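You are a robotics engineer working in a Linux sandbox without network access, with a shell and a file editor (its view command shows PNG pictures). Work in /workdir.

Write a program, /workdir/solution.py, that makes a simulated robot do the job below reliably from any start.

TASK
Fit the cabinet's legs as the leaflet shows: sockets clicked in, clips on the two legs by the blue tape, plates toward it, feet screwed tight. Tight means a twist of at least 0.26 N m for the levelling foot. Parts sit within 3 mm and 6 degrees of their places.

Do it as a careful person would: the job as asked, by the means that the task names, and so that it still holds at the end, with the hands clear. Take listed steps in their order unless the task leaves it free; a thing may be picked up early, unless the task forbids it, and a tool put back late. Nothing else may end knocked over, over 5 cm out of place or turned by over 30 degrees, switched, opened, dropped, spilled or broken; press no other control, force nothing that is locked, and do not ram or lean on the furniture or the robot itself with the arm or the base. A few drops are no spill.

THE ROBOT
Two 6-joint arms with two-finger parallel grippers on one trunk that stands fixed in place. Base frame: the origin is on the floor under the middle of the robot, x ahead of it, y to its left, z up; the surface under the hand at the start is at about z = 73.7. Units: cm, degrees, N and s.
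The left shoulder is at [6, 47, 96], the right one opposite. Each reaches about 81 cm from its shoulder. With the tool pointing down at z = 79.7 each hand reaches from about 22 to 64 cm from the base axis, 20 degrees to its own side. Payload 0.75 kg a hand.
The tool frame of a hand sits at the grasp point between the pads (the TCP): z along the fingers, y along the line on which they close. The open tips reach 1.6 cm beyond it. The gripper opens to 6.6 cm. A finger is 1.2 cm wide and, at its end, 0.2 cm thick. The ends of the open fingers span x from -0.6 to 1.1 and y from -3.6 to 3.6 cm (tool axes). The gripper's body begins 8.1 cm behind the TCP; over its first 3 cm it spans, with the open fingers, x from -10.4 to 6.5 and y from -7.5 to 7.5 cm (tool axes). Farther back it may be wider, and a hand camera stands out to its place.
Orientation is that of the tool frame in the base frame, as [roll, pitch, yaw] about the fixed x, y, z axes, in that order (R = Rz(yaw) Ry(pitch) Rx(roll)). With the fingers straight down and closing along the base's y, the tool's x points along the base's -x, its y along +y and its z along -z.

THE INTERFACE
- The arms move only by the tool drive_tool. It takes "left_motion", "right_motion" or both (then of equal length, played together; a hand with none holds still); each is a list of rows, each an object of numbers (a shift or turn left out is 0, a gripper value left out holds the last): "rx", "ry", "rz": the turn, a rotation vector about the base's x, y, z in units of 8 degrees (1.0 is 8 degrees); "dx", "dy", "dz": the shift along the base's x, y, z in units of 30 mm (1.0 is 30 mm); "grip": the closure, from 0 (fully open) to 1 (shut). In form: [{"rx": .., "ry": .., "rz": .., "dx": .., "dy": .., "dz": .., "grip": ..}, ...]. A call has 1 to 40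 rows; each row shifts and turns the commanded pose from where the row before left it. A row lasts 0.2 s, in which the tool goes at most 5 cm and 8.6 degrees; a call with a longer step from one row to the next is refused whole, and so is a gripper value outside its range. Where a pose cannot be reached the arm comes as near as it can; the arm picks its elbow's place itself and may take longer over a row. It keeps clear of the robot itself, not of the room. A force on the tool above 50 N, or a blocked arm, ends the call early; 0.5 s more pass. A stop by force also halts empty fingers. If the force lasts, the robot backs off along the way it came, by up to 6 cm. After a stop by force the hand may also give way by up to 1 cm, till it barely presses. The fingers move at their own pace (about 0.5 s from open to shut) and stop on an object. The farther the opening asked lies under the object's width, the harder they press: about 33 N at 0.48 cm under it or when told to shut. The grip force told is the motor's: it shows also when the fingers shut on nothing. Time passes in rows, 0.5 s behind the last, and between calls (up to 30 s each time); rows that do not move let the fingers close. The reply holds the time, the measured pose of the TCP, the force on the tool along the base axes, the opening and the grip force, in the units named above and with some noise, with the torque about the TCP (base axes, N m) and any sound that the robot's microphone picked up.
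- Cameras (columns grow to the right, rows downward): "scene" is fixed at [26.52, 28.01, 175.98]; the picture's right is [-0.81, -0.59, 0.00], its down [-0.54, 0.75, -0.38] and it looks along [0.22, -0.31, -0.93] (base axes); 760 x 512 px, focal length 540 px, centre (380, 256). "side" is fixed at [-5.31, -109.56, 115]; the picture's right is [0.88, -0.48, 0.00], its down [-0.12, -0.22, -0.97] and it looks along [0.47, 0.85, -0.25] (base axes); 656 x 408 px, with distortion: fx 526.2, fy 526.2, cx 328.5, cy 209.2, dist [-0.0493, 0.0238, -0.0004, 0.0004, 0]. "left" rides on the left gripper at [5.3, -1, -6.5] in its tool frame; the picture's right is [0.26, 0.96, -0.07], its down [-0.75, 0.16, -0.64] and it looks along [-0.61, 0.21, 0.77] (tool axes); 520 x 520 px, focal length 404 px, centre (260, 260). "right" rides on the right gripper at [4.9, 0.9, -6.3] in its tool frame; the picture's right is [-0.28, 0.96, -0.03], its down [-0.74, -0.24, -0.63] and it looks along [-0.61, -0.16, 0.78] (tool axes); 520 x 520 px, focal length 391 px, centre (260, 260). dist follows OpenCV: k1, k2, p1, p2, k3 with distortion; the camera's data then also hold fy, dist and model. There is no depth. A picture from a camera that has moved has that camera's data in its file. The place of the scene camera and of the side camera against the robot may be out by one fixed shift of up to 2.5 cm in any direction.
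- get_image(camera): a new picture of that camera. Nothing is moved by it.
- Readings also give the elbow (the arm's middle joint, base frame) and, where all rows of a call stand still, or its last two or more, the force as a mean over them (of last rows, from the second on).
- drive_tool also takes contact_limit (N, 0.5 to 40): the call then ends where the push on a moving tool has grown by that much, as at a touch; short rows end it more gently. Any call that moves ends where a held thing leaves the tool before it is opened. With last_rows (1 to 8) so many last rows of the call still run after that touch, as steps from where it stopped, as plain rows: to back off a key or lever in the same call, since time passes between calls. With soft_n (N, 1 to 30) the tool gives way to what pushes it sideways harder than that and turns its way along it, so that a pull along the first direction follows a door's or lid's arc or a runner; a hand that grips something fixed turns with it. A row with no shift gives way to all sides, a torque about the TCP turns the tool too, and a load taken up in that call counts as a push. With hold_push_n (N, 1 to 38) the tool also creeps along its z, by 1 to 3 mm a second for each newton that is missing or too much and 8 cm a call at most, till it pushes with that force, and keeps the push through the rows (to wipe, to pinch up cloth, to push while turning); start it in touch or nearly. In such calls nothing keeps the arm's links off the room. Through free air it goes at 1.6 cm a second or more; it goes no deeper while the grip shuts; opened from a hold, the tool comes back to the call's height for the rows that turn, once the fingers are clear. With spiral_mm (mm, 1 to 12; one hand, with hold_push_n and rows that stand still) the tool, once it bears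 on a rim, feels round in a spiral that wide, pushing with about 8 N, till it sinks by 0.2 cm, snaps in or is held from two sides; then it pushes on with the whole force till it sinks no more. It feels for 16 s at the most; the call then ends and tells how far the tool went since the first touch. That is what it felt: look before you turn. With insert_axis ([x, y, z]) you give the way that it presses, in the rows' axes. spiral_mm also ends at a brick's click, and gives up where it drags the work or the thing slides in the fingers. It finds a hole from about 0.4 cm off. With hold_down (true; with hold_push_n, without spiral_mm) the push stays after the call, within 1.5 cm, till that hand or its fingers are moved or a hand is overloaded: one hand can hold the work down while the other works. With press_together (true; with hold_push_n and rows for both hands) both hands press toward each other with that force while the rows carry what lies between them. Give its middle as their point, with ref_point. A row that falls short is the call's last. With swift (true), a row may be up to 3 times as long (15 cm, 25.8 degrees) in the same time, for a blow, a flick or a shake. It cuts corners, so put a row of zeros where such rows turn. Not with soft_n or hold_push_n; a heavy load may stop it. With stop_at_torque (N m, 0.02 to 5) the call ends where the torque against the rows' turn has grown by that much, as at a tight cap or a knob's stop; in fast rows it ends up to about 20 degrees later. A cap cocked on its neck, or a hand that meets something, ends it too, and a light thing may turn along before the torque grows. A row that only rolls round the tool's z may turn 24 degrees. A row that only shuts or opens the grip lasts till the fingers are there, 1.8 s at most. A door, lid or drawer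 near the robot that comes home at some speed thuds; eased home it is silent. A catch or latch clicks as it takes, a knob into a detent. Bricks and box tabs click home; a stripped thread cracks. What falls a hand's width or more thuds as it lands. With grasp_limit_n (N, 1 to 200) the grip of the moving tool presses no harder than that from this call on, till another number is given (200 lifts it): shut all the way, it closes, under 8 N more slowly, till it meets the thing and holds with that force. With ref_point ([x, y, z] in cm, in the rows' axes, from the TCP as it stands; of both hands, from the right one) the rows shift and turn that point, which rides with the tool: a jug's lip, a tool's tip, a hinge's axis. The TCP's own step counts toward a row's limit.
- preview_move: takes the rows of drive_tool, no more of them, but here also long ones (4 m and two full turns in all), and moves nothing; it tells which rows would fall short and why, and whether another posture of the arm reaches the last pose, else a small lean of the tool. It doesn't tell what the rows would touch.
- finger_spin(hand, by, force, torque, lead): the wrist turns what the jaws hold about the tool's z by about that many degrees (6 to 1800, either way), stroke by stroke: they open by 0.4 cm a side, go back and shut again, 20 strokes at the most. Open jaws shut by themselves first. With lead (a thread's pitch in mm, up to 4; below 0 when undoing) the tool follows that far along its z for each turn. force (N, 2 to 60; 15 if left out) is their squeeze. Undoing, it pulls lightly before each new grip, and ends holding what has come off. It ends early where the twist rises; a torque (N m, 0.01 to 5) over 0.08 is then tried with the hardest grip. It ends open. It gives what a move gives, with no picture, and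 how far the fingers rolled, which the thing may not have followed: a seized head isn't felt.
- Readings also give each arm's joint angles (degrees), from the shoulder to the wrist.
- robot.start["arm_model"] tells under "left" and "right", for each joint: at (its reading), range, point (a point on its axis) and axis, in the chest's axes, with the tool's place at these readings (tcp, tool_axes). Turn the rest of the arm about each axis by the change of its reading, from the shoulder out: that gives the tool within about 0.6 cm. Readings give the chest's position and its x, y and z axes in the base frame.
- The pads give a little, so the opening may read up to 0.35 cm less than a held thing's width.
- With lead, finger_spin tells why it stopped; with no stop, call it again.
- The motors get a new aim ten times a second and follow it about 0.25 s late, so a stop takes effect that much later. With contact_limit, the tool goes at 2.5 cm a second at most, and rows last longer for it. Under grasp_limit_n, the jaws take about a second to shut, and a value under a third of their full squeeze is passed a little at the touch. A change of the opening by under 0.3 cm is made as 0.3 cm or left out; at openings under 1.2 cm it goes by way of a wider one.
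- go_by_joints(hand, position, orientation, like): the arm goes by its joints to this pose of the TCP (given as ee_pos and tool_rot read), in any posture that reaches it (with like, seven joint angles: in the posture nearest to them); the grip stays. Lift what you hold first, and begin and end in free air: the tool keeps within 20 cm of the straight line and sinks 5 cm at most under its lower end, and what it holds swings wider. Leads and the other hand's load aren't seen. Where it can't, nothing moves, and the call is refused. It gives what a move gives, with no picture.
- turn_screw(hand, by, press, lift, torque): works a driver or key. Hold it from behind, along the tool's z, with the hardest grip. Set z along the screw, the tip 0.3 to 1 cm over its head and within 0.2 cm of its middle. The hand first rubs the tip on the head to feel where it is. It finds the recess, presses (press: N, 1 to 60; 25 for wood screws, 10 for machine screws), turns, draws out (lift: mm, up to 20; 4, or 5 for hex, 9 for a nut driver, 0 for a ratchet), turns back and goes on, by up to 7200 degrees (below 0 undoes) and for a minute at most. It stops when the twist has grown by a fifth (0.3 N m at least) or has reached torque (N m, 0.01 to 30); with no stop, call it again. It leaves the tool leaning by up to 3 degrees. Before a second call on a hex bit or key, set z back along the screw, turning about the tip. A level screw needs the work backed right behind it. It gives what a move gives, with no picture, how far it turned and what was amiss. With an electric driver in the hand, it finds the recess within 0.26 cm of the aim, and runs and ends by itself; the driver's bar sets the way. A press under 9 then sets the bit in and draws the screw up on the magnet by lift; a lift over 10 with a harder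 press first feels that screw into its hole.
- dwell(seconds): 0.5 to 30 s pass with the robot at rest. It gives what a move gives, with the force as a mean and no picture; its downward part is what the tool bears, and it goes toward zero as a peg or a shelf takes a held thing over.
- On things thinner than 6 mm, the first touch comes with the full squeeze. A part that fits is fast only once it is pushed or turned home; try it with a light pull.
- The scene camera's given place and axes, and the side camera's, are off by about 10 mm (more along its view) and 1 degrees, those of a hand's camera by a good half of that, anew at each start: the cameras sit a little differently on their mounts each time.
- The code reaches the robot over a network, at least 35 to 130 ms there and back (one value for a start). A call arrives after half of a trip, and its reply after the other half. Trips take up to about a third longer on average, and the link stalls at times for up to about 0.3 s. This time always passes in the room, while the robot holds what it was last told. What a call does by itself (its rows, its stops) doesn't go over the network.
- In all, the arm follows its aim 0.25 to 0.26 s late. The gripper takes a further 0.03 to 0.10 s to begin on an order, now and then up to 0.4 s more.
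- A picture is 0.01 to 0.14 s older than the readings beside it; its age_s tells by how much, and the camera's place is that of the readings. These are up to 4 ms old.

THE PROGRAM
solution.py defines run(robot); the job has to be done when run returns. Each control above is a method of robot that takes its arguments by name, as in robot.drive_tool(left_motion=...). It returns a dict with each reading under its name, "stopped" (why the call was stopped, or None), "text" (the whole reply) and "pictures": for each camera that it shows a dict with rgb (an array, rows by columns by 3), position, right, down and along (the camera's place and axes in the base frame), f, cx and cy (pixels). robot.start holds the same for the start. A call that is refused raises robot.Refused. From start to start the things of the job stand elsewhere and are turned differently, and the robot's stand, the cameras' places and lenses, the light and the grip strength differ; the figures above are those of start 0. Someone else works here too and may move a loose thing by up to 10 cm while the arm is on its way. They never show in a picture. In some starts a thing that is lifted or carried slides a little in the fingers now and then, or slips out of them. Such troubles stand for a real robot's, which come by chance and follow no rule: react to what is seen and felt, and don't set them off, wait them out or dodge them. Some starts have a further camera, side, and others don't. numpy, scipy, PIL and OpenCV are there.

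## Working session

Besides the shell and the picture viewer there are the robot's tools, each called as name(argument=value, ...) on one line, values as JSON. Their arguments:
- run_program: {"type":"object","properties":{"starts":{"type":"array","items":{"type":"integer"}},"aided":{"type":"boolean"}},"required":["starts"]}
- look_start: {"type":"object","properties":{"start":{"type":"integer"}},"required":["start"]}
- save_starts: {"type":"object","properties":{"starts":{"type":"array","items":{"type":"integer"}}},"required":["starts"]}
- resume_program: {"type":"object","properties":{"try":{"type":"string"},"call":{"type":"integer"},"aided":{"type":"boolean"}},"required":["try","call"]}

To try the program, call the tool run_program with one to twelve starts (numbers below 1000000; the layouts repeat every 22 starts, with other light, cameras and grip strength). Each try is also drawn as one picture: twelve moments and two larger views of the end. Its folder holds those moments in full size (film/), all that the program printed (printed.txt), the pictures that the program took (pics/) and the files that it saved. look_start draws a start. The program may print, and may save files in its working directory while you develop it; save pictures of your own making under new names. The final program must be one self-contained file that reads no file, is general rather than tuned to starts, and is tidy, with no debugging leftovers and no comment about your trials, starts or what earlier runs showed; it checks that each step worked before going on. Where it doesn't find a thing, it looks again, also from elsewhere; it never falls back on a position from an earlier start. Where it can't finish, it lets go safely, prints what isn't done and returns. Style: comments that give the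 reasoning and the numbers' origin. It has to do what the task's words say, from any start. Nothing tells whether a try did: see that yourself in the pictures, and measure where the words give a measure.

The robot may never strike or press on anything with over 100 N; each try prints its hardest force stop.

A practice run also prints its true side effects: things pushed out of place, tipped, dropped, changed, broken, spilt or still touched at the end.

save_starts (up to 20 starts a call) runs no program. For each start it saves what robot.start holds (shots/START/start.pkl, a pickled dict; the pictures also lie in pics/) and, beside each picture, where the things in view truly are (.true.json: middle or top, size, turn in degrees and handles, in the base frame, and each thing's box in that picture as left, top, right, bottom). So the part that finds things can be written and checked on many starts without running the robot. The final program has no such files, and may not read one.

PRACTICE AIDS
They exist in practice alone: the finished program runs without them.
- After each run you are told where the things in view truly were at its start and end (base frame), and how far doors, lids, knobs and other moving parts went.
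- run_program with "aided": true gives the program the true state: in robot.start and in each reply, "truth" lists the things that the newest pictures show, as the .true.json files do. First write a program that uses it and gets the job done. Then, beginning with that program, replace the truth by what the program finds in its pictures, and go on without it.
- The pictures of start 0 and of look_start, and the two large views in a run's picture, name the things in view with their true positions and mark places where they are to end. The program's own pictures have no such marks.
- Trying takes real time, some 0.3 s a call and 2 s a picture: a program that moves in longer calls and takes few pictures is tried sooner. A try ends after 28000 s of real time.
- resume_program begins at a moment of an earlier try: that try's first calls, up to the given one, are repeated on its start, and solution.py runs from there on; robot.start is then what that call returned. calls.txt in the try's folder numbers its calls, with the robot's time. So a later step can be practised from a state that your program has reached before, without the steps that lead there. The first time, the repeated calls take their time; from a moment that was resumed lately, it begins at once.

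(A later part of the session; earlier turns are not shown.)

View /workdir/v/a.png

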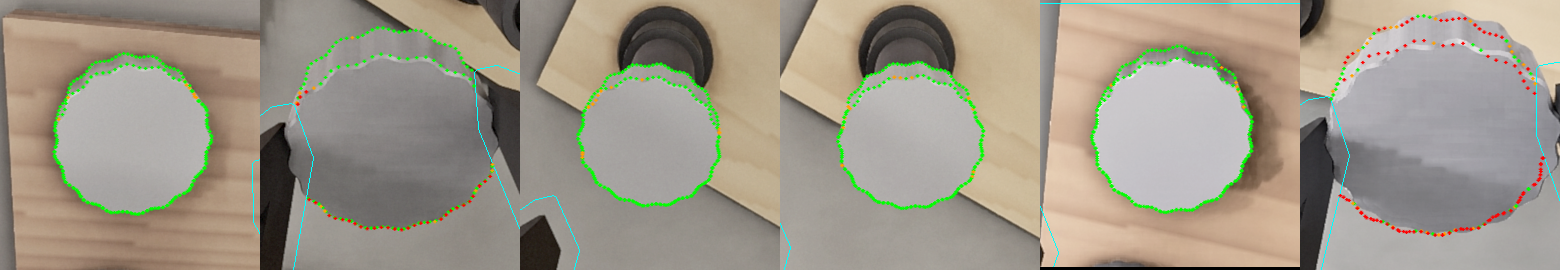

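```bash
cd /workdir && ls && wc -l src/*.py && cat build.sh ed.py lg.sh && cat exp/hooks.py
```

```text
__pycache__
base0.py
base1.py
build.sh
cal6.py
calfit.py
calstudy.py
dev.py
ed.py
exp
kp.py
lg.sh
mont.py
mp.py
pics
pv.py
runs
sag.py
shots
solution.py
src
start0
t1.py
t10.py
t2.py
t3.py
t4.py
t5.py
t6.py
t7.py
t8.py
t9.py
tools.py
v
  111 src/10_geometry.py
  286 src/20_arm.py
  143 src/30_shapes.py
  200 src/40_vision.py
  129 src/45_finding.py
   56 src/50_calibration.py
  251 src/60_bench.py
  303 src/70_handling.py
  297 src/80_job.py
 1776 total
#!/bin/bash
# build.sh dev|final
cd /workdir
if [ "$1" = final ]; then cat src/*.py | grep -v '#DEV' > solution.py; else cat src/*.py exp/hooks.py $2 > solution.py; fi
python3 -m py_compile solution.py
def sub(f,a,b):
    import glob
    f=glob.glob(f'/workdir/src/{f}*')[0] if f[0].isdigit() else f; s=open(f).read(); assert s.count(a)==1,(f,s.count(a),a[:60]); open(f,'w').write(s.replace(a,b))
def span(f,a,z,b):
    """replace from a up to (not including) z"""
    import glob
    f=glob.glob(f'/workdir/src/{f}*')[0] if f[0].isdigit() else f; s=open(f).read(); assert s.count(a)==1,(f,s.count(a),a[:60]); i=s.index(a); j=s.index(z,i+1) if z else len(s); open(f,'w').write(s[:i]+b+s[j:])
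#!/bin/bash
# lg.sh run from_pattern count
f=$(ls -d runs/$1* | head -1)/log.txt
grep -A${3:-30} -m1 -- "$2" $f | grep -v '  block \|survey' | sed 's/ goal az.*ln [0-9]*//; s/ sl [0-9.-]*//' | cut -c1-${4:-150}


import pickle, time
np.set_printoptions(precision=2, suppress=True, linewidth=400)
DEV = dict(n=0, truth=None, link=None, view=None, t0=time.time())
KIND={'leg socket':'socket','cabinet leg':'leg','kick board clip':'clip','levelling foot':'foot','cabinet floor panel':'panel','leg block':'leg block','socket block':'socket block'}
def fmt(x):
    if isinstance(x, Fit):
        if DEV['view'] is not None and hasattr(x,'debug'): DEV['fits'].append(x.debug)
        return 'sup %.2f/%d' % (x.support, x.count)
    if isinstance(x, Arm):
        T=x.tool; DEV['tool']=T
        return '%s%s az %.0f ln %.0f sl %.1f Fz %.0f Tz %.2f gap %.2f' % (x.side[0], fmt(T[:3,3]), wrap(heading(T[:3,1])-90), 180-tilt_of(T), x.slack(T), x.reading('force')[2], x.reading('torque')[2], x.gap)
    if isinstance(x, Thing):
        s='%s%s y%.0f t%.1f' % (x.kind, fmt(x.place), yaw_of(x.pose), tilt_of(x.pose))
        c=[t for t in DEV['truth'] or [] if KIND.get(t['name'])==x.kind]
        if c:
            mid=carry(x.pose,[0,-.42*x.shape.scale*(x.kind=='clip'),(x.shape.height-x.shape.stem)/2-(BOARDS[x.kind][2]/2*x.shape.scale if x.kind in BOARDS else 0)])
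            t=min(c,key=lambda t:norm(t['centre']-mid)); s+=' (err%s y%.0f T%d)'%(fmt(mid-t['centre']),wrap(yaw_of(x.pose)-t['yaw'],x.shape.period or 1),t['tilt'])
        return s
    if isinstance(x, np.ndarray):
        if x.shape==(4,4): return 'off'+fmt(DEV['tool'][:3,3]-x[:3,3])+' goal az %.0f ln %.0f'%(wrap(heading(x[:3,1])-90),180-tilt_of(x))
        return '['+' '.join('%.2f'%v for v in x.ravel())+']'
    if isinstance(x, float): return '%.2f'%x
    return str(x)
LOG=open('log.txt','w')
def log(*a):
    LOG.write('%4.0f #%d c%d %s\n'%(DEV['link'].last['t'] if DEV['link'] else 0, DEV['n'], DEV.get('calls',0), ' '.join(fmt(x) for x in a))); LOG.flush()
def _flush():
    v=DEV['view']
    if v is not None: pickle.dump(dict(v,fits=DEV['fits']),open('p_%03d.pkl'%DEV['n'],'wb'))
def _picture(self, camera):
    _flush()
    r=self.robot.get_image(camera=camera); DEV['n']+=1; DEV['calls']=DEV.get('calls',0)+1; DEV['truth']=r.get('truth'); p=r['pictures'][camera]; job=DEV['job']
    d=dict(p); d['rgb']=cv2.imencode('.png',p['rgb'])[1]; a={a.side:a for a in job.arms}.get(camera)
    d.update(cam=camera,truth=DEV['truth'],pose=a.tool@a.mount if a else job.scene_pose,tool=a and a.tool,gap=a and a.gap,load=a and a.load and (a.load.kind,a.load.pose),scale=job.panel and job.scale,
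             things=job.panel and [(t.kind,t.pose,t.sunk) for t in job.boards+job.parts()])
    DEV['view']=d; DEV['fits']=[]
    return p
Link.picture=_picture
_call=Link.call
def _call2(self,control,**k):
    DEV['calls']=DEV.get('calls',0)+1; r=_call(self,control,**k)
    ex=[x for x in r['text'].split('\n') if not x.startswith(('left','right','chest','t:')) and 'snap' not in x and 'torque grew' not in x]
    if ex: log('  !!',ex)
    return r
Link.call=_call2
_init=Job.__init__
def _init2(self,robot): _init(self,robot); DEV['job']=self; DEV['link']=self.link
Job.__init__=_init2
_print=print
def print(*a): _print(*a); log('PRINT',*a); DEV['troubles']=DEV.get('troubles',0)+1; assert DEV['troubles']<=MAX_TROUBLES
MAX_TROUBLES=3
_run=run
def run(robot):
    try: _run(robot)
    except AssertionError: pass
    except Exception:
        import traceback; log(traceback.format_exc()); _print('CRASH')
    finally: _flush(); log('real',time.time()-DEV['t0'],'cpu',time.process_time())
```

```bash
cd /workdir && cat src/10_geometry.py src/20_arm.py
```

```text
import itertools

import cv2
import numpy as np
from scipy.ndimage import map_coordinates
from scipy.optimize import least_squares
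from scipy.spatial.transform import Rotation

# ---------------------------------------------------------------------------
# Geometry. Poses are 4 x 4 matrices; lengths are in cm, angles in degrees.
# ---------------------------------------------------------------------------

UP = np.array([0.0, 0.0, 1.0])
DOWN = np.diag([-1.0, 1.0, -1.0])  # the tool's axes with the fingers straight down
norm = np.linalg.norm
inv = np.linalg.inv


def rot(vector):
    return cv2.Rodrigues(np.radians(np.asarray(vector, float)))[0]


def rotvec(matrix):
    return np.degrees(Rotation.from_matrix(matrix[:3, :3]).as_rotvec())


def rot_y(angle):
    return rot([0, angle, 0])


def rot_z(angle):
    return rot([0, 0, angle])


def frame(position=(0, 0, 0), axes=np.eye(3)):
    pose = np.eye(4)
    pose[:3, :3], pose[:3, 3] = axes, position
    return pose


def upright(position, yaw):
    return frame(position, rot_z(yaw))


def from_six(six):
    return frame(six[:3], rot(six[3:]))


def to_six(pose):
    return np.r_[pose[:3, 3], rotvec(pose)]


def carry(pose, points):
    return np.asarray(points, float) @ pose[:3, :3].T + pose[:3, 3]


def shifted(pose, shift):
    return frame(pose[:3, 3] + shift, pose[:3, :3])


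def raised(pose, height):
    return shifted(pose, UP * height)


def turned(pose, centre, angle):
    """The pose turned about the plumb line through centre."""
    return upright(centre, angle) @ frame(-np.asarray(centre)) @ pose


def between(a, b, share):
    turn = rotvec(b[:3, :3] @ a[:3, :3].T)
    return frame(a[:3, 3] + (b[:3, 3] - a[:3, 3]) * share, rot(turn * share) @ a[:3, :3])


def heading(vector):
    return float(np.degrees(np.arctan2(vector[1], vector[0])))


def toward(angle):
    return rot_z(angle)[:, 0]


def yaw_of(pose):
    return heading(pose[:3, 0])


def tilt_of(pose):
    return float(np.degrees(np.arccos(np.clip(pose[2, 2], -1, 1))))


def wrap(angle, period=360.0):
    return (angle + period / 2) % period - period / 2


def unit(vector):
    return vector / np.maximum(norm(vector, axis=-1, keepdims=True), 1e-9)


def leaning(azimuth, lean):
    """Tool axes with the fingers swung up from plumb by lean, toward azimuth."""
    return rot_z(azimuth) @ rot_y(-lean) @ DOWN


class Trouble(Exception):
    """A step that didn't work; its text says which."""


class Stopped(Trouble):
    """A move that the robot ended early."""


# ---------------------------------------------------------------------------
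# The arms
# ---------------------------------------------------------------------------

JOINTS = [0, 1, 3, 4, 5, 6]  # the third of the seven readings is a joint that can't move
OPENING = 6.6
FINGER_REACH = 1.75  # beyond the TCP, at the openings used here
STRAIGHTEST = 24.0  # least bend of the elbow: straighter, the arm no longer follows its rows
# The servos, measured as command minus reading in slow free moves and in touch:
LINK_WEIGHTS = (7.8, 6.9, 8.8)  # N: upper arm, forearm, hand
SAG = np.array([0, 0.165, 0.17, 0.4, 0.4, 0])  # degrees per N m of that weight
STICTION = np.array([0.28, 0.05, 0.4, 0.15, 0.15, 0.29])  # degrees; see Arm.stiction
STIFFNESS = np.array([0.75, 4.6, 4.0, 1.4, 1.4, 0.18])  # N m per degree


class Link:
    """The robot, its newest readings and the sounds heard."""

    def __init__(self, robot):
        self.robot, self.last, self.heard = robot, robot.start, ""

    def call(self, control, **arguments):
        self.last = getattr(self.robot, control)(**arguments)
        self.heard += " ".join(line for line in self.last["text"].lower().split("\n")
                               if not line.startswith(("left", "right", "chest", "t:")))
        return self.last

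    def picture(self, camera):
        return self.robot.get_image(camera=camera)["pictures"][camera]


class Arm:
    """One arm: its kinematics as read and as they truly are, and moves that allow for its soft joints."""

    def __init__(self, link, side):
        self.link, self.side = link, side
        start = link.robot.start
        model = start["arm_model"][side]
        points = np.array(model["point"]) + np.round(start["chest position"], 1)
        self.shoulder = points[1]
        upper, fore = points[3] - points[1], points[5] - points[3]
        self.lengths = norm(upper), norm(fore), norm(np.subtract(model["tcp"], model["point"][5]))
        self.crook = np.degrees(np.arccos(unit(upper) @ unit(fore))) - model["at"][3]
        self.sense = np.sign(model["axis"][0][2])  # the left arm counts its three rolls backward
        self.limits = np.array(model["range"])[JOINTS]
        self.bracket = inv(self.forward(np.array(model["at"])[JOINTS])) @ camera_pose(start["pictures"][side])
        self.upper_ray = unit(np.array([0, -start["pictures"][side]["cy"], start["pictures"][side]["f"]]))
        # What calibration finds: the joints' zero errors, the arm's true base, the camera's true seat.
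        self.zero, self.base, self.mount = np.zeros(6), np.eye(4), self.bracket
        self.command = self.forward(self.q)  # rows are relative, so their sum is kept here
        self.trim = np.zeros(6)  # what the servo model misses; learnt while settling
        self.drift = np.zeros(6)  # the way in which each joint was last driven
        self.load = None  # the thing in the fingers, with its pose in the tool's frame

    # Kinematics

    def chain(self, q):
        """The tool's pose, and each joint's axis and a point on it."""
        waist = rot_z(self.sense * q[0])
        elbow = self.shoulder + waist @ rot_y(q[1] - self.crook)[:, 2] * self.lengths[0]
        fore = waist @ rot_y(q[1] + q[2]) @ rot_z(self.sense * q[3])
        wrist = elbow + fore[:, 2] * self.lengths[1]
        hand = fore @ rot_y(q[4]) @ rot_z(self.sense * q[5])
        axes = [UP * self.sense, waist[:, 1], waist[:, 1],
                fore[:, 2] * self.sense, fore[:, 1], hand[:, 2] * self.sense]
        points = [self.shoulder, self.shoulder, elbow, wrist, wrist, wrist]
        return frame(wrist + hand[:, 2] * self.lengths[2], hand), np.array(axes), np.array(points)

    def forward(self, q):
        return self.chain(q)[0]

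    def span(self, bend):
        upper, fore, _ = self.lengths
        return np.sqrt(upper ** 2 + fore ** 2 + 2 * upper * fore * np.cos(np.radians(bend)))

    def wrist(self, poses):
        """From the shoulder to the wrist, at one true pose of the tool or many."""
        return poses[..., :3, 3] - poses[..., :3, 2] * self.lengths[2] - carry(self.base, self.shoulder)

    def slack(self, poses):
        """How much farther the arm could stretch."""
        return self.span(STRAIGHTEST) - norm(self.wrist(poses), axis=-1)

    def strain(self, poses, most_twist=120.0, spare=1.0):
        """How unwelcome poses are: leaning, twisted, stretched. It is infinite where the arm can't go.

        Plans keep some spare, so that they stay possible when a closer look shifts them."""
        wrist, fingers, slack = self.wrist(poses), poses[..., :3, 2], self.slack(poses)
        out = np.arctan2(wrist[..., 1], wrist[..., 0])
        drop = np.arccos(unit(wrist)[..., 2]) + np.arccos(np.minimum(norm(wrist, axis=-1) / self.span(0), 1))
        fore = np.stack([np.sin(drop) * np.cos(out), np.sin(drop) * np.sin(out), np.cos(drop)], axis=-1)
        pitch = np.degrees(np.arccos(np.clip((fore * fingers).sum(axis=-1), -1, 1)))
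        twist = np.abs(wrap(np.degrees(np.arctan2(poses[..., 1, 1], poses[..., 0, 1]) - out) - 90))
        lean = np.degrees(np.arccos(np.clip(-fingers[..., 2], -1, 1)))
        bent = (pitch > 17 + 5 * spare) & (pitch < 120 - 3 * spare)  # a straight wrist is singular
        possible = (slack > 0.1 + 0.5 * spare) & bent & (twist < most_twist)
        return np.where(possible, lean / 12 + (twist / 70) ** 2 + 0.7 * np.maximum(2.5 - slack, 0), np.inf)

    def eased(self, pose):
        """The pose, leaning outward as much more as it takes to reach it."""
        for _ in range(20):
            if self.slack(pose) > 0.3:
                break
            pose = frame(pose[:3, 3], rot(toward(self.outward(pose[:3, 3]) - 90) * 1.5) @ pose[:3, :3])
        return pose

    def joints(self, pose):
        """The readings at which the tool truly has this pose, or comes nearest to it."""
        pose = inv(self.base) @ pose
        upper, fore, hand = self.lengths
        wrist = pose[:3, 3] - pose[:3, 2] * hand - self.shoulder
        span = min(norm(wrist), self.span(STRAIGHTEST - 1))
        bend = np.arccos((span ** 2 - upper ** 2 - fore ** 2) / (2 * upper * fore))
        rise = np.arctan2(norm(wrist[:2]), wrist[2]) - np.arctan2(fore * np.sin(bend), upper + fore * np.cos(bend))
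        waist = heading(wrist)
        rest = (rot_z(waist) @ rot_y(np.degrees(rise + bend))).T @ pose[:3, :3]
        roll, pitch = heading(rest[:, 2]), tilt_of(rest)
        spin = yaw_of((rot_z(roll) @ rot_y(pitch)).T @ rest)
        return np.array([self.sense * waist, np.degrees(rise) + self.crook, np.degrees(bend) - self.crook,
                         self.sense * roll, pitch, self.sense * spin]) - self.zero

    def outward(self, point):
        return heading(point[:2] - self.shoulder[:2])

    def looking(self, axes, target, distance):
        """The tool pose that shows the target amid the part of the picture that the fingers leave free."""
        eye = self.mount[:3, 3]
        ray = unit(unit(UP * FINGER_REACH - eye) * 0.62 + self.mount[:3, :3] @ self.upper_ray * 0.38)
        return frame(target - axes @ (eye + ray * distance), axes)

    # Readings

    def reading(self, name):
        return np.array(self.link.last[f"{self.side}_{name}"], float)

    @property
    def q(self):
        """The joints. They are told to 0.1 degree (1 mm at the tool), so the finer pose reading refines them."""
        q = self.reading("joint angles")[JOINTS]
        pose, axes, points = self.chain(q)
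        read = Rotation.from_euler("xyz", self.reading("tool_rot"), degrees=True).as_matrix()
        rates = np.vstack([5 * np.radians(np.cross(axes, pose[:3, 3] - points)).T, axes.T, np.eye(6)])
        gaps = np.r_[5 * (self.reading("ee_pos") - pose[:3, 3]), rotvec(read @ pose[:3, :3].T), np.zeros(6)]
        return q + np.linalg.lstsq(rates, gaps, rcond=None)[0]

    @property
    def tool(self):
        return self.base @ self.forward(self.q + self.zero)

    @property
    def gap(self):
        return float(self.reading("finger_gap"))

    # The servos

    def weight_torques(self, q):
        pose, axes, points = self.chain(q)
        middles = [(points[1] + points[2]) / 2, (points[2] + points[3]) / 2, 0.55 * points[3] + 0.45 * pose[:3, 3]]
        torques = np.zeros(6)
        for middle, weight, count in zip(middles, LINK_WEIGHTS, (2, 3, 6)):
            torques[:count] -= weight * np.cross(axes, middle - points)[:count, 2] / 100
        return torques

    def aim(self, q, drift):
        """The joint command that comes to rest at q when driven the ways of drift."""
        torques = self.weight_torques(q)
        stiction = STICTION + [0, 0.095 * abs(torques[1]), 0, 0, 0, 0]  # the shoulder's grows with its load
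        return q - SAG * torques + stiction * drift + self.trim

    def lead(self, q, force):
        """How far the command has to lie beyond the joints for the tool to exert this force."""
        pose, axes, points = self.chain(q)
        return np.cross(axes, pose[:3, 3] - points) @ force / 100 / STIFFNESS

    def rows(self, commands, grip=None, swift=False):
        rows = []
        for q in commands:
            first, goal = self.command, self.forward(q)
            turn = norm(rotvec(goal[:3, :3] @ first[:3, :3].T)) / (3 if swift else 1)
            count = int(max(norm(goal[:3, 3] - first[:3, 3]) / 4.9, turn / 8.4)) + 1  # a row's limits
            for i in range(count):
                pose = between(first, goal, (i + 1) / count)
                step = np.r_[(pose[:3, 3] - self.command[:3, 3]) / 3,
                             rotvec(pose[:3, :3] @ self.command[:3, :3].T) / 8]
                rows.append(dict(zip(("dx", "dy", "dz", "rx", "ry", "rz"), step.tolist())))
                self.command = pose
        if grip is not None:
            rows[0]["grip"] = closure(grip)
        return rows

    def drive(self, rows, **options):
        for first in range(0, len(rows), 40):
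            reply = self.link.call("drive_tool", **{f"{self.side}_motion": rows[first:first + 40]}, **options)
            if reply["stopped"]:
                self.command = None
                raise Stopped(f"the {self.side} arm was stopped ({reply['stopped']})")

    def play(self, commands, grip=None, **options):
        self.drive(self.rows(commands, grip, options.get("swift")), **options)

    def track(self, poses, push=0.0):
        """Joint commands along true poses, pushing down. Each joint is led by its stiction the way it has to go."""
        commands, last = [], self.q
        for pose in poses:
            q = self.joints(pose)
            moves = np.abs(q - last) > 0.06
            self.drift = np.where(moves, np.sign(q - last), self.drift * 0.6)
            last = np.where(moves, q, last)
            commands.append(self.aim(q, self.drift) + self.lead(q, -UP * push))
        return commands

    def path(self, goals, pace):
        """Poses, one a row, on straight lines through the goals; pace (cm a row) eases off at both ends."""
        poses = [self.tool] + list(goals)
        lengths = [max(norm(b[:3, 3] - a[:3, 3]), norm(rotvec(b @ inv(a))) * pace / 7.5, 1e-3)
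                   for a, b in zip(poses, poses[1:])]
        marks = np.r_[0, np.cumsum(lengths)]
        count = int(marks[-1] / pace) + 3
        steps = np.minimum(np.minimum(np.arange(count) + 1, (count - np.arange(count)) ** 1.5 / 2.5), 2)
        places = np.interp(np.cumsum(steps) / steps.sum() * marks[-1], marks, np.arange(len(poses)))
        legs = np.minimum(places.astype(int), len(goals) - 1)
        return [between(poses[i], poses[i + 1], place - i) for i, place in zip(legs, places)]

    def sweep(self, a, b):
        """Poses on the line from a to b, turning as the joints would, so never through the wrist's stop."""
        first, last = self.joints(a), self.joints(b)
        return [self.eased(frame(between(a, b, share)[:3, 3],
                                 (self.base @ self.forward(first + (last - first) * share + self.zero))[:3, :3]))
                for share in np.linspace(0, 1, 7)]

    # Moves

    def move(self, *goals, pace=3.5, grip=None, **options):
        self.play(self.track(self.path(goals, pace)), grip, **options)

    def settle(self, goal, within=0.06, point=(0, 0, 0), tries=8):
        """Works the tool's point to within that many cm of its goal, sideways. Only in free air."""
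        target = self.joints(goal)
        for attempt in range(tries + 1):
            tool, miss = self.tool, target - self.q
            off = carry(goal, point) - carry(tool, point)
            self.trim += 0.6 * np.clip(miss, -1, 1) * np.abs(self.drift)
            near = norm(off[:2]) < within and abs(off[2]) < 2.5 * within
            if near and norm(rotvec(goal @ inv(tool))) < 10 * within or attempt == tries:
                return attempt
            self.drift = np.sign(miss) * (np.abs(miss) > np.array([0.5, 1.5, 1.0, 1.7, 1.7, 4.0]) * within)
            self.play([self.aim(target, self.drift)])

    def jump(self, goal):
        """Goes to a true pose by an absolute order, after which the command is known exactly."""
        pose = self.forward(self.aim(self.joints(goal), 0))
        angles = Rotation.from_matrix(pose[:3, :3]).as_euler("xyz", degrees=True)
        self.link.call("go_by_joints", hand=self.side, position=pose[:3, 3].tolist(), orientation=angles.tolist(),
                       like=np.insert(self.joints(goal), 2, 0).tolist())
        self.command = pose

    def push(self, pose, force):
        """Bears straight down with that many newtons, where the tool is at or near the pose."""
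        q = self.joints(pose)
        self.drift = np.clip(self.lead(q, -UP * force) / 0.3, -1, 1)
        self.play([self.aim(q, self.drift) + self.lead(q, -UP * force)] * 2)

    def relax(self):
        """Takes the force off whatever the tool touches, so that nothing springs when the fingers open."""
        self.drift = np.zeros(6)
        self.play([self.aim(self.q, 0)] * 2)

        self.drive([{"grip": closure(opening)}, {"dx": 0.0}])

    def back_off(self, height=5.0):
        """Rises by plain rows, then makes the command known again; a stopped call leaves it unknown."""
        self.drive([{"dz": height / 3 / 5}] * 5)
        self.jump(self.eased(self.tool))


def closure(opening):
    return float(np.clip(1 - opening / OPENING, 0, 1))


def camera_pose(picture):
    axes = np.array([picture["right"], picture["down"], picture["along"]], float).T
    return frame(picture["position"], Rotation.from_matrix(axes).as_matrix())
```

```bash
cd /workdir && cat src/30_shapes.py src/40_vision.py
```

```text
# ---------------------------------------------------------------------------
# The things. Sizes were measured in pictures, for a panel 38 cm long; the whole kit is
# larger or smaller by one common scale, which calibration finds.
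# ---------------------------------------------------------------------------

# How a face differs from what lies round it, as weights of red, green and blue.
DARK, PALE, WOOD, BLUE = range(4)
TINTS = np.array([[-0.33, -0.34, -0.33], [-0.6, 0.0, 1.6], [1.5, 0.0, -0.5], [-1.0, 0.0, 1.0]], np.float32)


def disc(radius, z, x=0.0, y=0.0, count=48):
    angles = np.arange(count) * 2 * np.pi / count
    return np.c_[x + radius * np.cos(angles), y + radius * np.sin(angles), np.full(count, z)]


def oblong(x0, x1, y0, y1, z):
    return np.array([[x0, y0, z], [x1, y0, z], [x1, y1, z], [x0, y1, z]], float)


def prism(face, height):
    return np.vstack([face, face + UP * height])


def drum(radius, z0, z1, bevel):
    return np.vstack([prism(disc(radius - bevel, z0), z1 - z0), prism(disc(radius, z0 + bevel), z1 - z0 - 2 * bevel)])


def fluted(points):
    """Points of the foot's head, moved in or out to lie on its 16 flutes."""
    wave = FL * np.cos(16 * np.arctan2(points[:, 1], points[:, 0])) * (points[:, 2] > -0.01)
    return points * (1 + wave[:, None] * [1, 1, 0])
FL=.025

def along(corners, step, lengths=None, closed=True):
    """Evenly spread points on a polygon, and its direction at each."""
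    ends = np.roll(corners, -1, axis=0)
    lengths = norm(ends - corners, axis=1) if lengths is None else lengths
    marks = np.r_[0, np.cumsum(lengths if closed else lengths[:-1])]
    count = max(int(marks[-1] / step), 1)
    places = np.interp((np.arange(count) + 0.5) / count * marks[-1], marks, np.arange(len(marks)))
    i = np.minimum(places.astype(int), len(corners) - 1)
    return corners[i] + (ends - corners)[i] * (places - i)[:, None], unit((ends - corners)[i])


class Shape:
    """A kind of thing. Its origin is the middle of the face that it rests on when fitted, z is up.

    solids and stems are convex; stems (pegs, tenon, stud) are hidden while the thing sits in a hole.
    marks are edges on upward faces: (points, directions, tint), with the tinted side on their left."""

    def __init__(self, name, scale, tint, solids=(), stems=(), marks=(), waist=0.0, period=None):
        self.name, self.scale, self.tint = name, scale, tint
        self.solids, self.stems = [s * scale for s in solids], [s * scale for s in stems]
        self.marks = [(points * scale, ways, shade) for points, ways, shade in marks]
        self.waist = waist * scale  # its width where the fingers take it
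        self.period = period  # the turn after which it looks the same; None if it is round
        corners = np.vstack(self.solids + self.stems + [np.zeros(3)])
        self.height, self.stem = corners[:, 2].max(), -corners[:, 2].min()
        self.radius = norm(corners[:, :2], axis=1).max()


PANEL = np.array([19.0, 14.5, 1.8])  # half length, half depth, thickness; the tape is at -y
CORNERS = {"front left": (-13.5, -9.0, 0), "front right": (13.5, -9.0, 0),
           "back left": (-13.5, 9.0, 0), "back right": (13.5, 9.0, 0)}
PEG_OFFSET = 1.6
TAPE_EDGE = -12.9
BOARDS = {"panel": PANEL, "socket block": np.array([8.5, 8.0, 1.8]), "leg block": np.array([8.0, 15.5, 2.2])}
HOMES = {"socket": "socket block", "leg": "leg block", "foot": "leg block"}  # the pegs lie along their block's x


def make_shapes(scale):
    x, y, _ = PANEL
    rim = np.array([[x, TAPE_EDGE, 0], [x, y, 0], [-x, y, 0], [-x, TAPE_EDGE, 0]])
    tape = np.array([[x, TAPE_EDGE, 0.04], [-x, TAPE_EDGE, 0.04]])
    holes = [(*along(disc(0.5, 0, cx + side * PEG_OFFSET, cy), 0.2), DARK)
             for cx, cy, _ in CORNERS.values() for side in (-1, 1)]
    plate = np.array([[-0.9, -2.53, 1.72], [-2.19, -2.53, 1.72], [-2.19, -2.92, 1.72]])
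    plate = np.vstack([plate, plate[::-1] * [-1, 1, 1]])
    shapes = [
        Shape("panel", scale, WOOD, period=360,
              marks=[(*along(rim, 0.5, closed=False), WOOD), (*along(tape, 0.5, closed=False), BLUE)] + holes),
        Shape("socket", scale, DARK, waist=4.2, period=180,
              solids=[drum(2.7, 0, 0.38, 0.04), drum(2.09, 0.3, 2.7, 0.08)],
              stems=[prism(disc(0.43, -1.2, side * PEG_OFFSET, count=16), 1.2) for side in (-1, 1)],
              marks=[(*along(oblong(-1.025, 1.025, -1.025, 1.025, 2.7), 0.2), DARK)]),
        Shape("leg", scale, DARK, waist=3.2, period=90,
              solids=[drum(1.6, 0, 7.5, 0.09)],
              stems=[prism(oblong(-0.935, 0.935, -0.935, 0.935, -1.8), 1.8)],
              marks=[(*along(disc(1.105, 7.39), 0.25), DARK)]),
        Shape("clip", scale, PALE, waist=4.15, period=360,  # ring, plate (at -y, as the panel's tape), neck
              solids=[drum(2.1, 0, 1.85, 0.1), prism(oblong(-2.19, 2.19, -2.9, -2.53, 0.02), 1.7),
                      prism(oblong(-0.81, 0.81, -2.6, -1.9, 0.07), 1.71)],
              marks=[(*along(disc(1.81, 1.81)[::-1], 0.25), PALE),
                     (*along(np.roll(disc(2.075, 1.79), 8, axis=0)[:41], 0.3, closed=False), PALE),
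                     (*along(plate, 0.45, closed=False), PALE)]),
        Shape("foot", scale, PALE, waist=4.75,
              solids=[drum(2.33, 0, 1.6, 0.07)],
              stems=[drum(1.0, -1.8, 0, 0.1)],
              marks=[(*along(disc(2.33, 1.53), 0.17), PALE)])]
    shapes += [Shape(name, scale, WOOD, period=180, marks=[(*along(slab(np.eye(4), *BOARDS[name][:2]), 0.5), WOOD)])
               for name in set(HOMES.values())]
    return {shape.name: shape for shape in shapes}


def slab(pose, half_length, half_depth):
    """The corners of a board's top."""
    return carry(pose, oblong(-half_length, half_length, -half_depth, half_depth, 0))


class Thing:
    """A shape at a pose. It is sunk while its stem is in a hole."""

    def __init__(self, shape, pose, sunk=True):
        self.shape, self.pose, self.sunk = shape, pose, sunk

    def at(self, pose):
        return Thing(self.shape, pose, self.sunk)

    @property
    def kind(self):
        return self.shape.name

    @property
    def place(self):
        return self.pose[:3, 3]

    @property
    def solids(self):
        return self.shape.solids + ([] if self.sunk else self.shape.stems)

    @property
    def bodies(self):
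        return [carry(self.pose, solid) for solid in self.solids]

    @property
    def top(self):
        return carry(self.pose, UP * self.shape.height)

    def outside(self, points):
        """How far points lie outside this board, seen from above; below 0 over it."""
        return (np.abs(carry(inv(self.pose), points)[..., :2]) - BOARDS[self.kind][:2] * self.shape.scale).max(axis=-1)


# ---------------------------------------------------------------------------
# Vision: a thing's expected edges are laid on the picture and moved until they fit.
# Only steps of colour count, relative to the brightness, so light and colour cast don't matter.
# ---------------------------------------------------------------------------

BLACK = 14.0  # grey levels added to the brightness, so that the grain of dark areas isn't taken for edges


def finger_bodies(tool, gap, margin):
    """Wedges round the two fingers, as far back as a hand camera sees them."""
    inner = gap / 2 - margin
    wedge = np.vstack([oblong(-0.6 - margin, 0.8 + margin, inner, gap / 2 + 0.3 + margin, 1.8 + margin),
                       oblong(-1.5 - margin, 1.7 + margin, inner + 0.3, gap / 2 + 3.4 + margin, -5.6)])
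    return [carry(tool, wedge * [1, side, 1]) for side in (-1, 1)]


class View:
    """A picture, the pose of its camera, and the bodies (fingers, load) that hide a part of it."""

    def __init__(self, picture, pose, cover=()):
        self.rgb = np.asarray(picture["rgb"], np.float32)
        self.sharp = cv2.GaussianBlur(self.rgb, (0, 0), 0.8)
        self.focal, self.centre = picture["f"], np.array([picture["cx"], picture["cy"]]) - 0.5
        self.size = np.array(self.rgb.shape[1::-1])
        self.pose, self.cover, self.fields = pose, list(cover), {}

    def project(self, points):
        seen = (points - self.pose[:3, 3]) @ self.pose[:3, :3]
        return seen[..., :2] / np.maximum(seen[..., 2:], 0.3) * self.focal + self.centre

    def on_level(self, pixels, z):
        rays = np.c_[(pixels - self.centre) / self.focal, np.ones(len(pixels))] @ self.pose[:3, :3].T
        return self.pose[:3, 3] + rays * ((z - self.pose[2, 3]) / rays[:, 2:])

    def pixel_size(self, point):
        return norm(point - self.pose[:3, 3]) / self.focal

    def lay(self, points, ways):
        """The pixels of edge points, and the unit normals there toward the tinted side."""
        pixels = self.project(points)
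        way = unit(self.project(points + 0.01 * ways) - pixels)
        return pixels, np.stack([way[..., 1], -way[..., 0]], axis=-1)

    def mask(self, bodies, margin=2):
        mask = np.zeros(self.rgb.shape[:2], np.uint8)
        for body in bodies:
            if ((body - self.pose[:3, 3]) @ self.pose[:3, 2]).max() > 1:
                hull = cv2.convexHull(np.round(self.project(body)).astype(np.int32))
                cv2.fillConvexPoly(mask, hull, 1)
                cv2.polylines(mask, [hull], True, 1, 2 * margin)
        mask[:3] = mask[-3:] = mask[:, :3] = mask[:, -3:] = 1
        return mask > 0

    def read(self, image, pixels):
        index = np.clip(np.round(pixels), 0, self.size - 1).astype(int)
        return image[index[..., 1], index[..., 0]]

    def field(self, blur):
        """For each pixel and tint, the way in which that tint grows; of length near 1 at any clear edge."""
        if blur not in self.fields:
            soft = cv2.GaussianBlur(self.rgb, (0, 0), blur)
            slopes = np.stack(np.gradient(soft @ TINTS.T, axis=(1, 0)), axis=-1)
            slopes *= (blur / (soft.mean(axis=2) + BLACK))[..., None, None]
            self.fields[blur] = slopes / np.sqrt((slopes ** 2).sum(axis=-1, keepdims=True) + 0.08 ** 2)
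        return self.fields[blur]


def outline(view, thing, step=4.0):
    """The edges that a thing shows to a view: points and directions in its own frame, tints,
    and whether each is on the silhouette (the others are marks)."""
    points, ways, tints, outer = [], [], [], []
    images = [view.project(body).astype(np.float32) for body in thing.bodies]
    orders = [cv2.convexHull(image, clockwise=True, returnPoints=False)[:, 0] for image in images]
    hulls = [image[order] for image, order in zip(images, orders)]
    for i, (solid, order) in enumerate(zip(thing.solids, orders)):
        lengths = norm(np.roll(hulls[i], -1, axis=0) - hulls[i], axis=1)
        spots, directions = along(solid[order], max(step, lengths.sum() / 120), lengths)
        free = np.array([all(cv2.pointPolygonTest(hull, tuple(pixel), True) < -0.7 for hull in hulls[:i] + hulls[i + 1:])
                         for pixel in view.project(carry(thing.pose, spots))])
        points.append(spots[free]), ways.append(directions[free])
        tints += [thing.shape.tint] * free.sum()
        outer += [True] * free.sum()
    eye = carry(inv(thing.pose), view.pose[:3, 3])
    for spots, directions, tint in thing.shape.marks:
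        free = unit(eye - spots)[:, 2] > 0.15  # a face seen flatter than 9 degrees shows no marks
        points.append(spots[free]), ways.append(directions[free])
        tints += [tint] * free.sum()
        outer += [False] * free.sum()
    points, ways = np.vstack(points), np.vstack(ways)
    if thing.kind == "foot" and view.pixel_size(thing.place) < 0.07:  # from farther off it looks round
        points, ways = fluted(points), unit(fluted(points + 0.01 * ways) - fluted(points))
    return points, ways, np.array(tints, int), np.array(outer, bool)


def scores(view, thing, shifts, blur, hidden):
    """How well the thing's edges agree with the picture, from -1 to 1, after each of many small shifts."""
    points, ways, tints, outer = outline(view, thing, 2.0)
    some = np.flatnonzero(~outer | (tints == DARK) | outer.all())  # the shaded sides of pale things hardly show
    some = some[np.linspace(0, len(some) - 1, min(len(some), 50 if thing.solids else 200)).astype(int)]
    points = carry(thing.pose, points[some])
    normals = view.lay(points, ways[some] @ thing.pose[:3, :3].T)[1]
    x, y, z = (np.add.outer(shifts @ axis, (points - view.pose[:3, 3]) @ axis) for axis in view.pose[:3, :3].T)
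    z = view.focal / np.maximum(z, 0.3)
    columns = np.clip(x * z + (view.centre[0] + 0.5), 0, view.size[0] - 1).astype(int)
    rows = np.clip(y * z + (view.centre[1] + 0.5), 0, view.size[1] - 1).astype(int)
    shown = ~hidden[rows, columns]
    agreement = np.einsum("spc,pc,sp->s", view.field(blur)[rows, columns, tints[some]], normals, shown)
    return agreement / np.maximum(shown.sum(axis=1), 0.6 * len(some) + 1)


def edge_offsets(view, pixels, normals, tints, reach, either_way):
    """How far along each normal the picture's edge lies, and whether there is one."""
    steps = np.arange(-reach - 1, reach + 1.1, 0.5)
    line = (pixels[:, None] + steps[None, :, None] * normals[:, None]).astype(np.float32)
    colours = cv2.remap(view.sharp, line[..., 0], line[..., 1], cv2.INTER_CUBIC, borderMode=cv2.BORDER_REPLICATE)
    change = colours[:, 2:] - colours[:, :-2]
    slope = np.einsum("psc,pc->ps", change, TINTS[tints])
    slope = np.where(either_way[:, None], np.maximum(slope, 0.7 * np.abs(change).mean(axis=2)), slope)
    before, here, after = slope[:, :-2], slope[:, 1:-1], slope[:, 2:]
    strength = here / (colours[:, 2:-2].mean(axis=2) + BLACK) * ((here >= before) & (here >= after) & (here > 1.2))
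    best = (np.sqrt(strength) * np.exp(-0.7 * (steps[2:-2] / reach) ** 2)).argmax(axis=1)
    pick = np.arange(len(best)), best
    bend = np.minimum(before[pick] - 2 * here[pick] + after[pick], -1e-6)
    return steps[2:-2][best] + 0.25 * (before[pick] - after[pick]) / bend, strength[pick] > 0.018


class Fit:
    """The pose at which a thing's edges lie best on the picture.

    doubt is how far the guess may be off along and about the axes of the frame `about` (by default
    the thing's own). Afterwards, support is the share of its visible edge that the picture confirms,
    closeness a finer measure of the same, and weight the inverse covariance of the pose in that frame."""

    def __init__(self, view, thing, doubt, reaches=(10, 6, 4, 3, 3), others=(), about=None):
        self.thing, self.weight = thing.at(thing.pose), np.zeros((6, 6))
        about = thing.pose if about is None else about
        seat, firmness = inv(thing.pose) @ about, np.diag(1 / np.array(doubt, float) ** 2)
        eye = view.pose[:3, 3]
        # Other things spoil a silhouette even from behind, but they hide marks only if they are higher.
        top = thing.place[2] + thing.shape.height
        bodies = [body for other in others for body in other.bodies]
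        hidden = view.mask(view.cover + [body for body in bodies if body[:, 2].max() > top + 0.2], 3)
        spoilt = view.mask(view.cover + bodies, 3)
        for reach in reaches:
            pose = self.thing.pose
            local, ways, tints, outer = outline(view, self.thing)
            pixels, normals = view.lay(carry(pose, local), ways @ pose[:3, :3].T)
            shown = ~np.where(outer, view.read(spoilt, pixels), view.read(hidden, pixels))
            local, tints, outer, pixels, normals = (a[shown] for a in (local, tints, outer, pixels, normals))
            self.support, self.closeness, self.count = 0.0, 0.0, len(local)
            if self.count < 12:
                return
            offsets, found = edge_offsets(view, pixels, normals, tints, reach, outer & (tints == PALE))
            for _ in range(4):
                here, points = self.thing.pose @ seat, carry(self.thing.pose, local)
                misses = ((view.project(points) - pixels) * normals).sum(axis=1) - offsets
                seen = (points - eye) @ view.pose[:3, :3]
                pull = np.c_[normals, -(normals * seen[:, :2]).sum(axis=1) / seen[:, 2]] * view.focal / seen[:, 2:]
                pull = pull @ view.pose[:3, :3].T
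                rates = np.c_[pull @ here[:3, :3], np.radians(np.cross(points - here[:3, 3], pull) @ here[:3, :3])]
                trust = found / (1 + (misses / (reach / 4)) ** 2) ** 2
                self.weight = rates.T @ (rates * trust[:, None])
                step = np.linalg.solve(self.weight + firmness,
                                       rates.T @ (trust * misses) + firmness @ to_six(inv(about) @ here))
                self.thing.pose = here @ from_six(-step) @ inv(seat)
            self.support = float(np.mean(found & (np.abs(misses) < 1.3)))
            self.closeness = float(np.mean(found / (1 + (misses / 0.7) ** 2)))
            self.debug = pixels, normals, offsets, found, misses, local  #DEV

    @property
    def pose(self):
        return self.thing.pose


def blur_for(pixel_size):
    """About 1.5 mm, in pixels: the search's step, and enough to smooth a knurl."""
    return 1.0 if pixel_size > 0.1 else 2.0 if pixel_size > 0.055 else 3.5


def grid(radius, step):
    ticks = np.arange(-np.floor(radius / step), np.floor(radius / step) + 1) * step
    return np.stack(np.meshgrid(ticks, ticks, 0.0), axis=-1).reshape(-1, 3)


def peaks(view, guesses, shifts, blur, hidden, count):
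    """The best few poses, at least 2 cm apart, among all the guesses with all the shifts."""
    found = []
    for guess in guesses:
        marks = scores(view, guess, shifts, blur, hidden)
        for _ in range(min(count, 3)):
            best = marks.argmax()
            found.append((marks[best], shifted(guess.pose, shifts[best])))
            marks[norm(shifts - shifts[best], axis=1) < 2.0] = -1
    poses = []
    for mark, pose in sorted(found, key=lambda pair: -pair[0]):
        if mark > 0 and len(poses) < count and all(norm(pose[:3, 3] - other[:3, 3]) > 2.0 for other in poses):
            poses.append(pose)
    return poses
```

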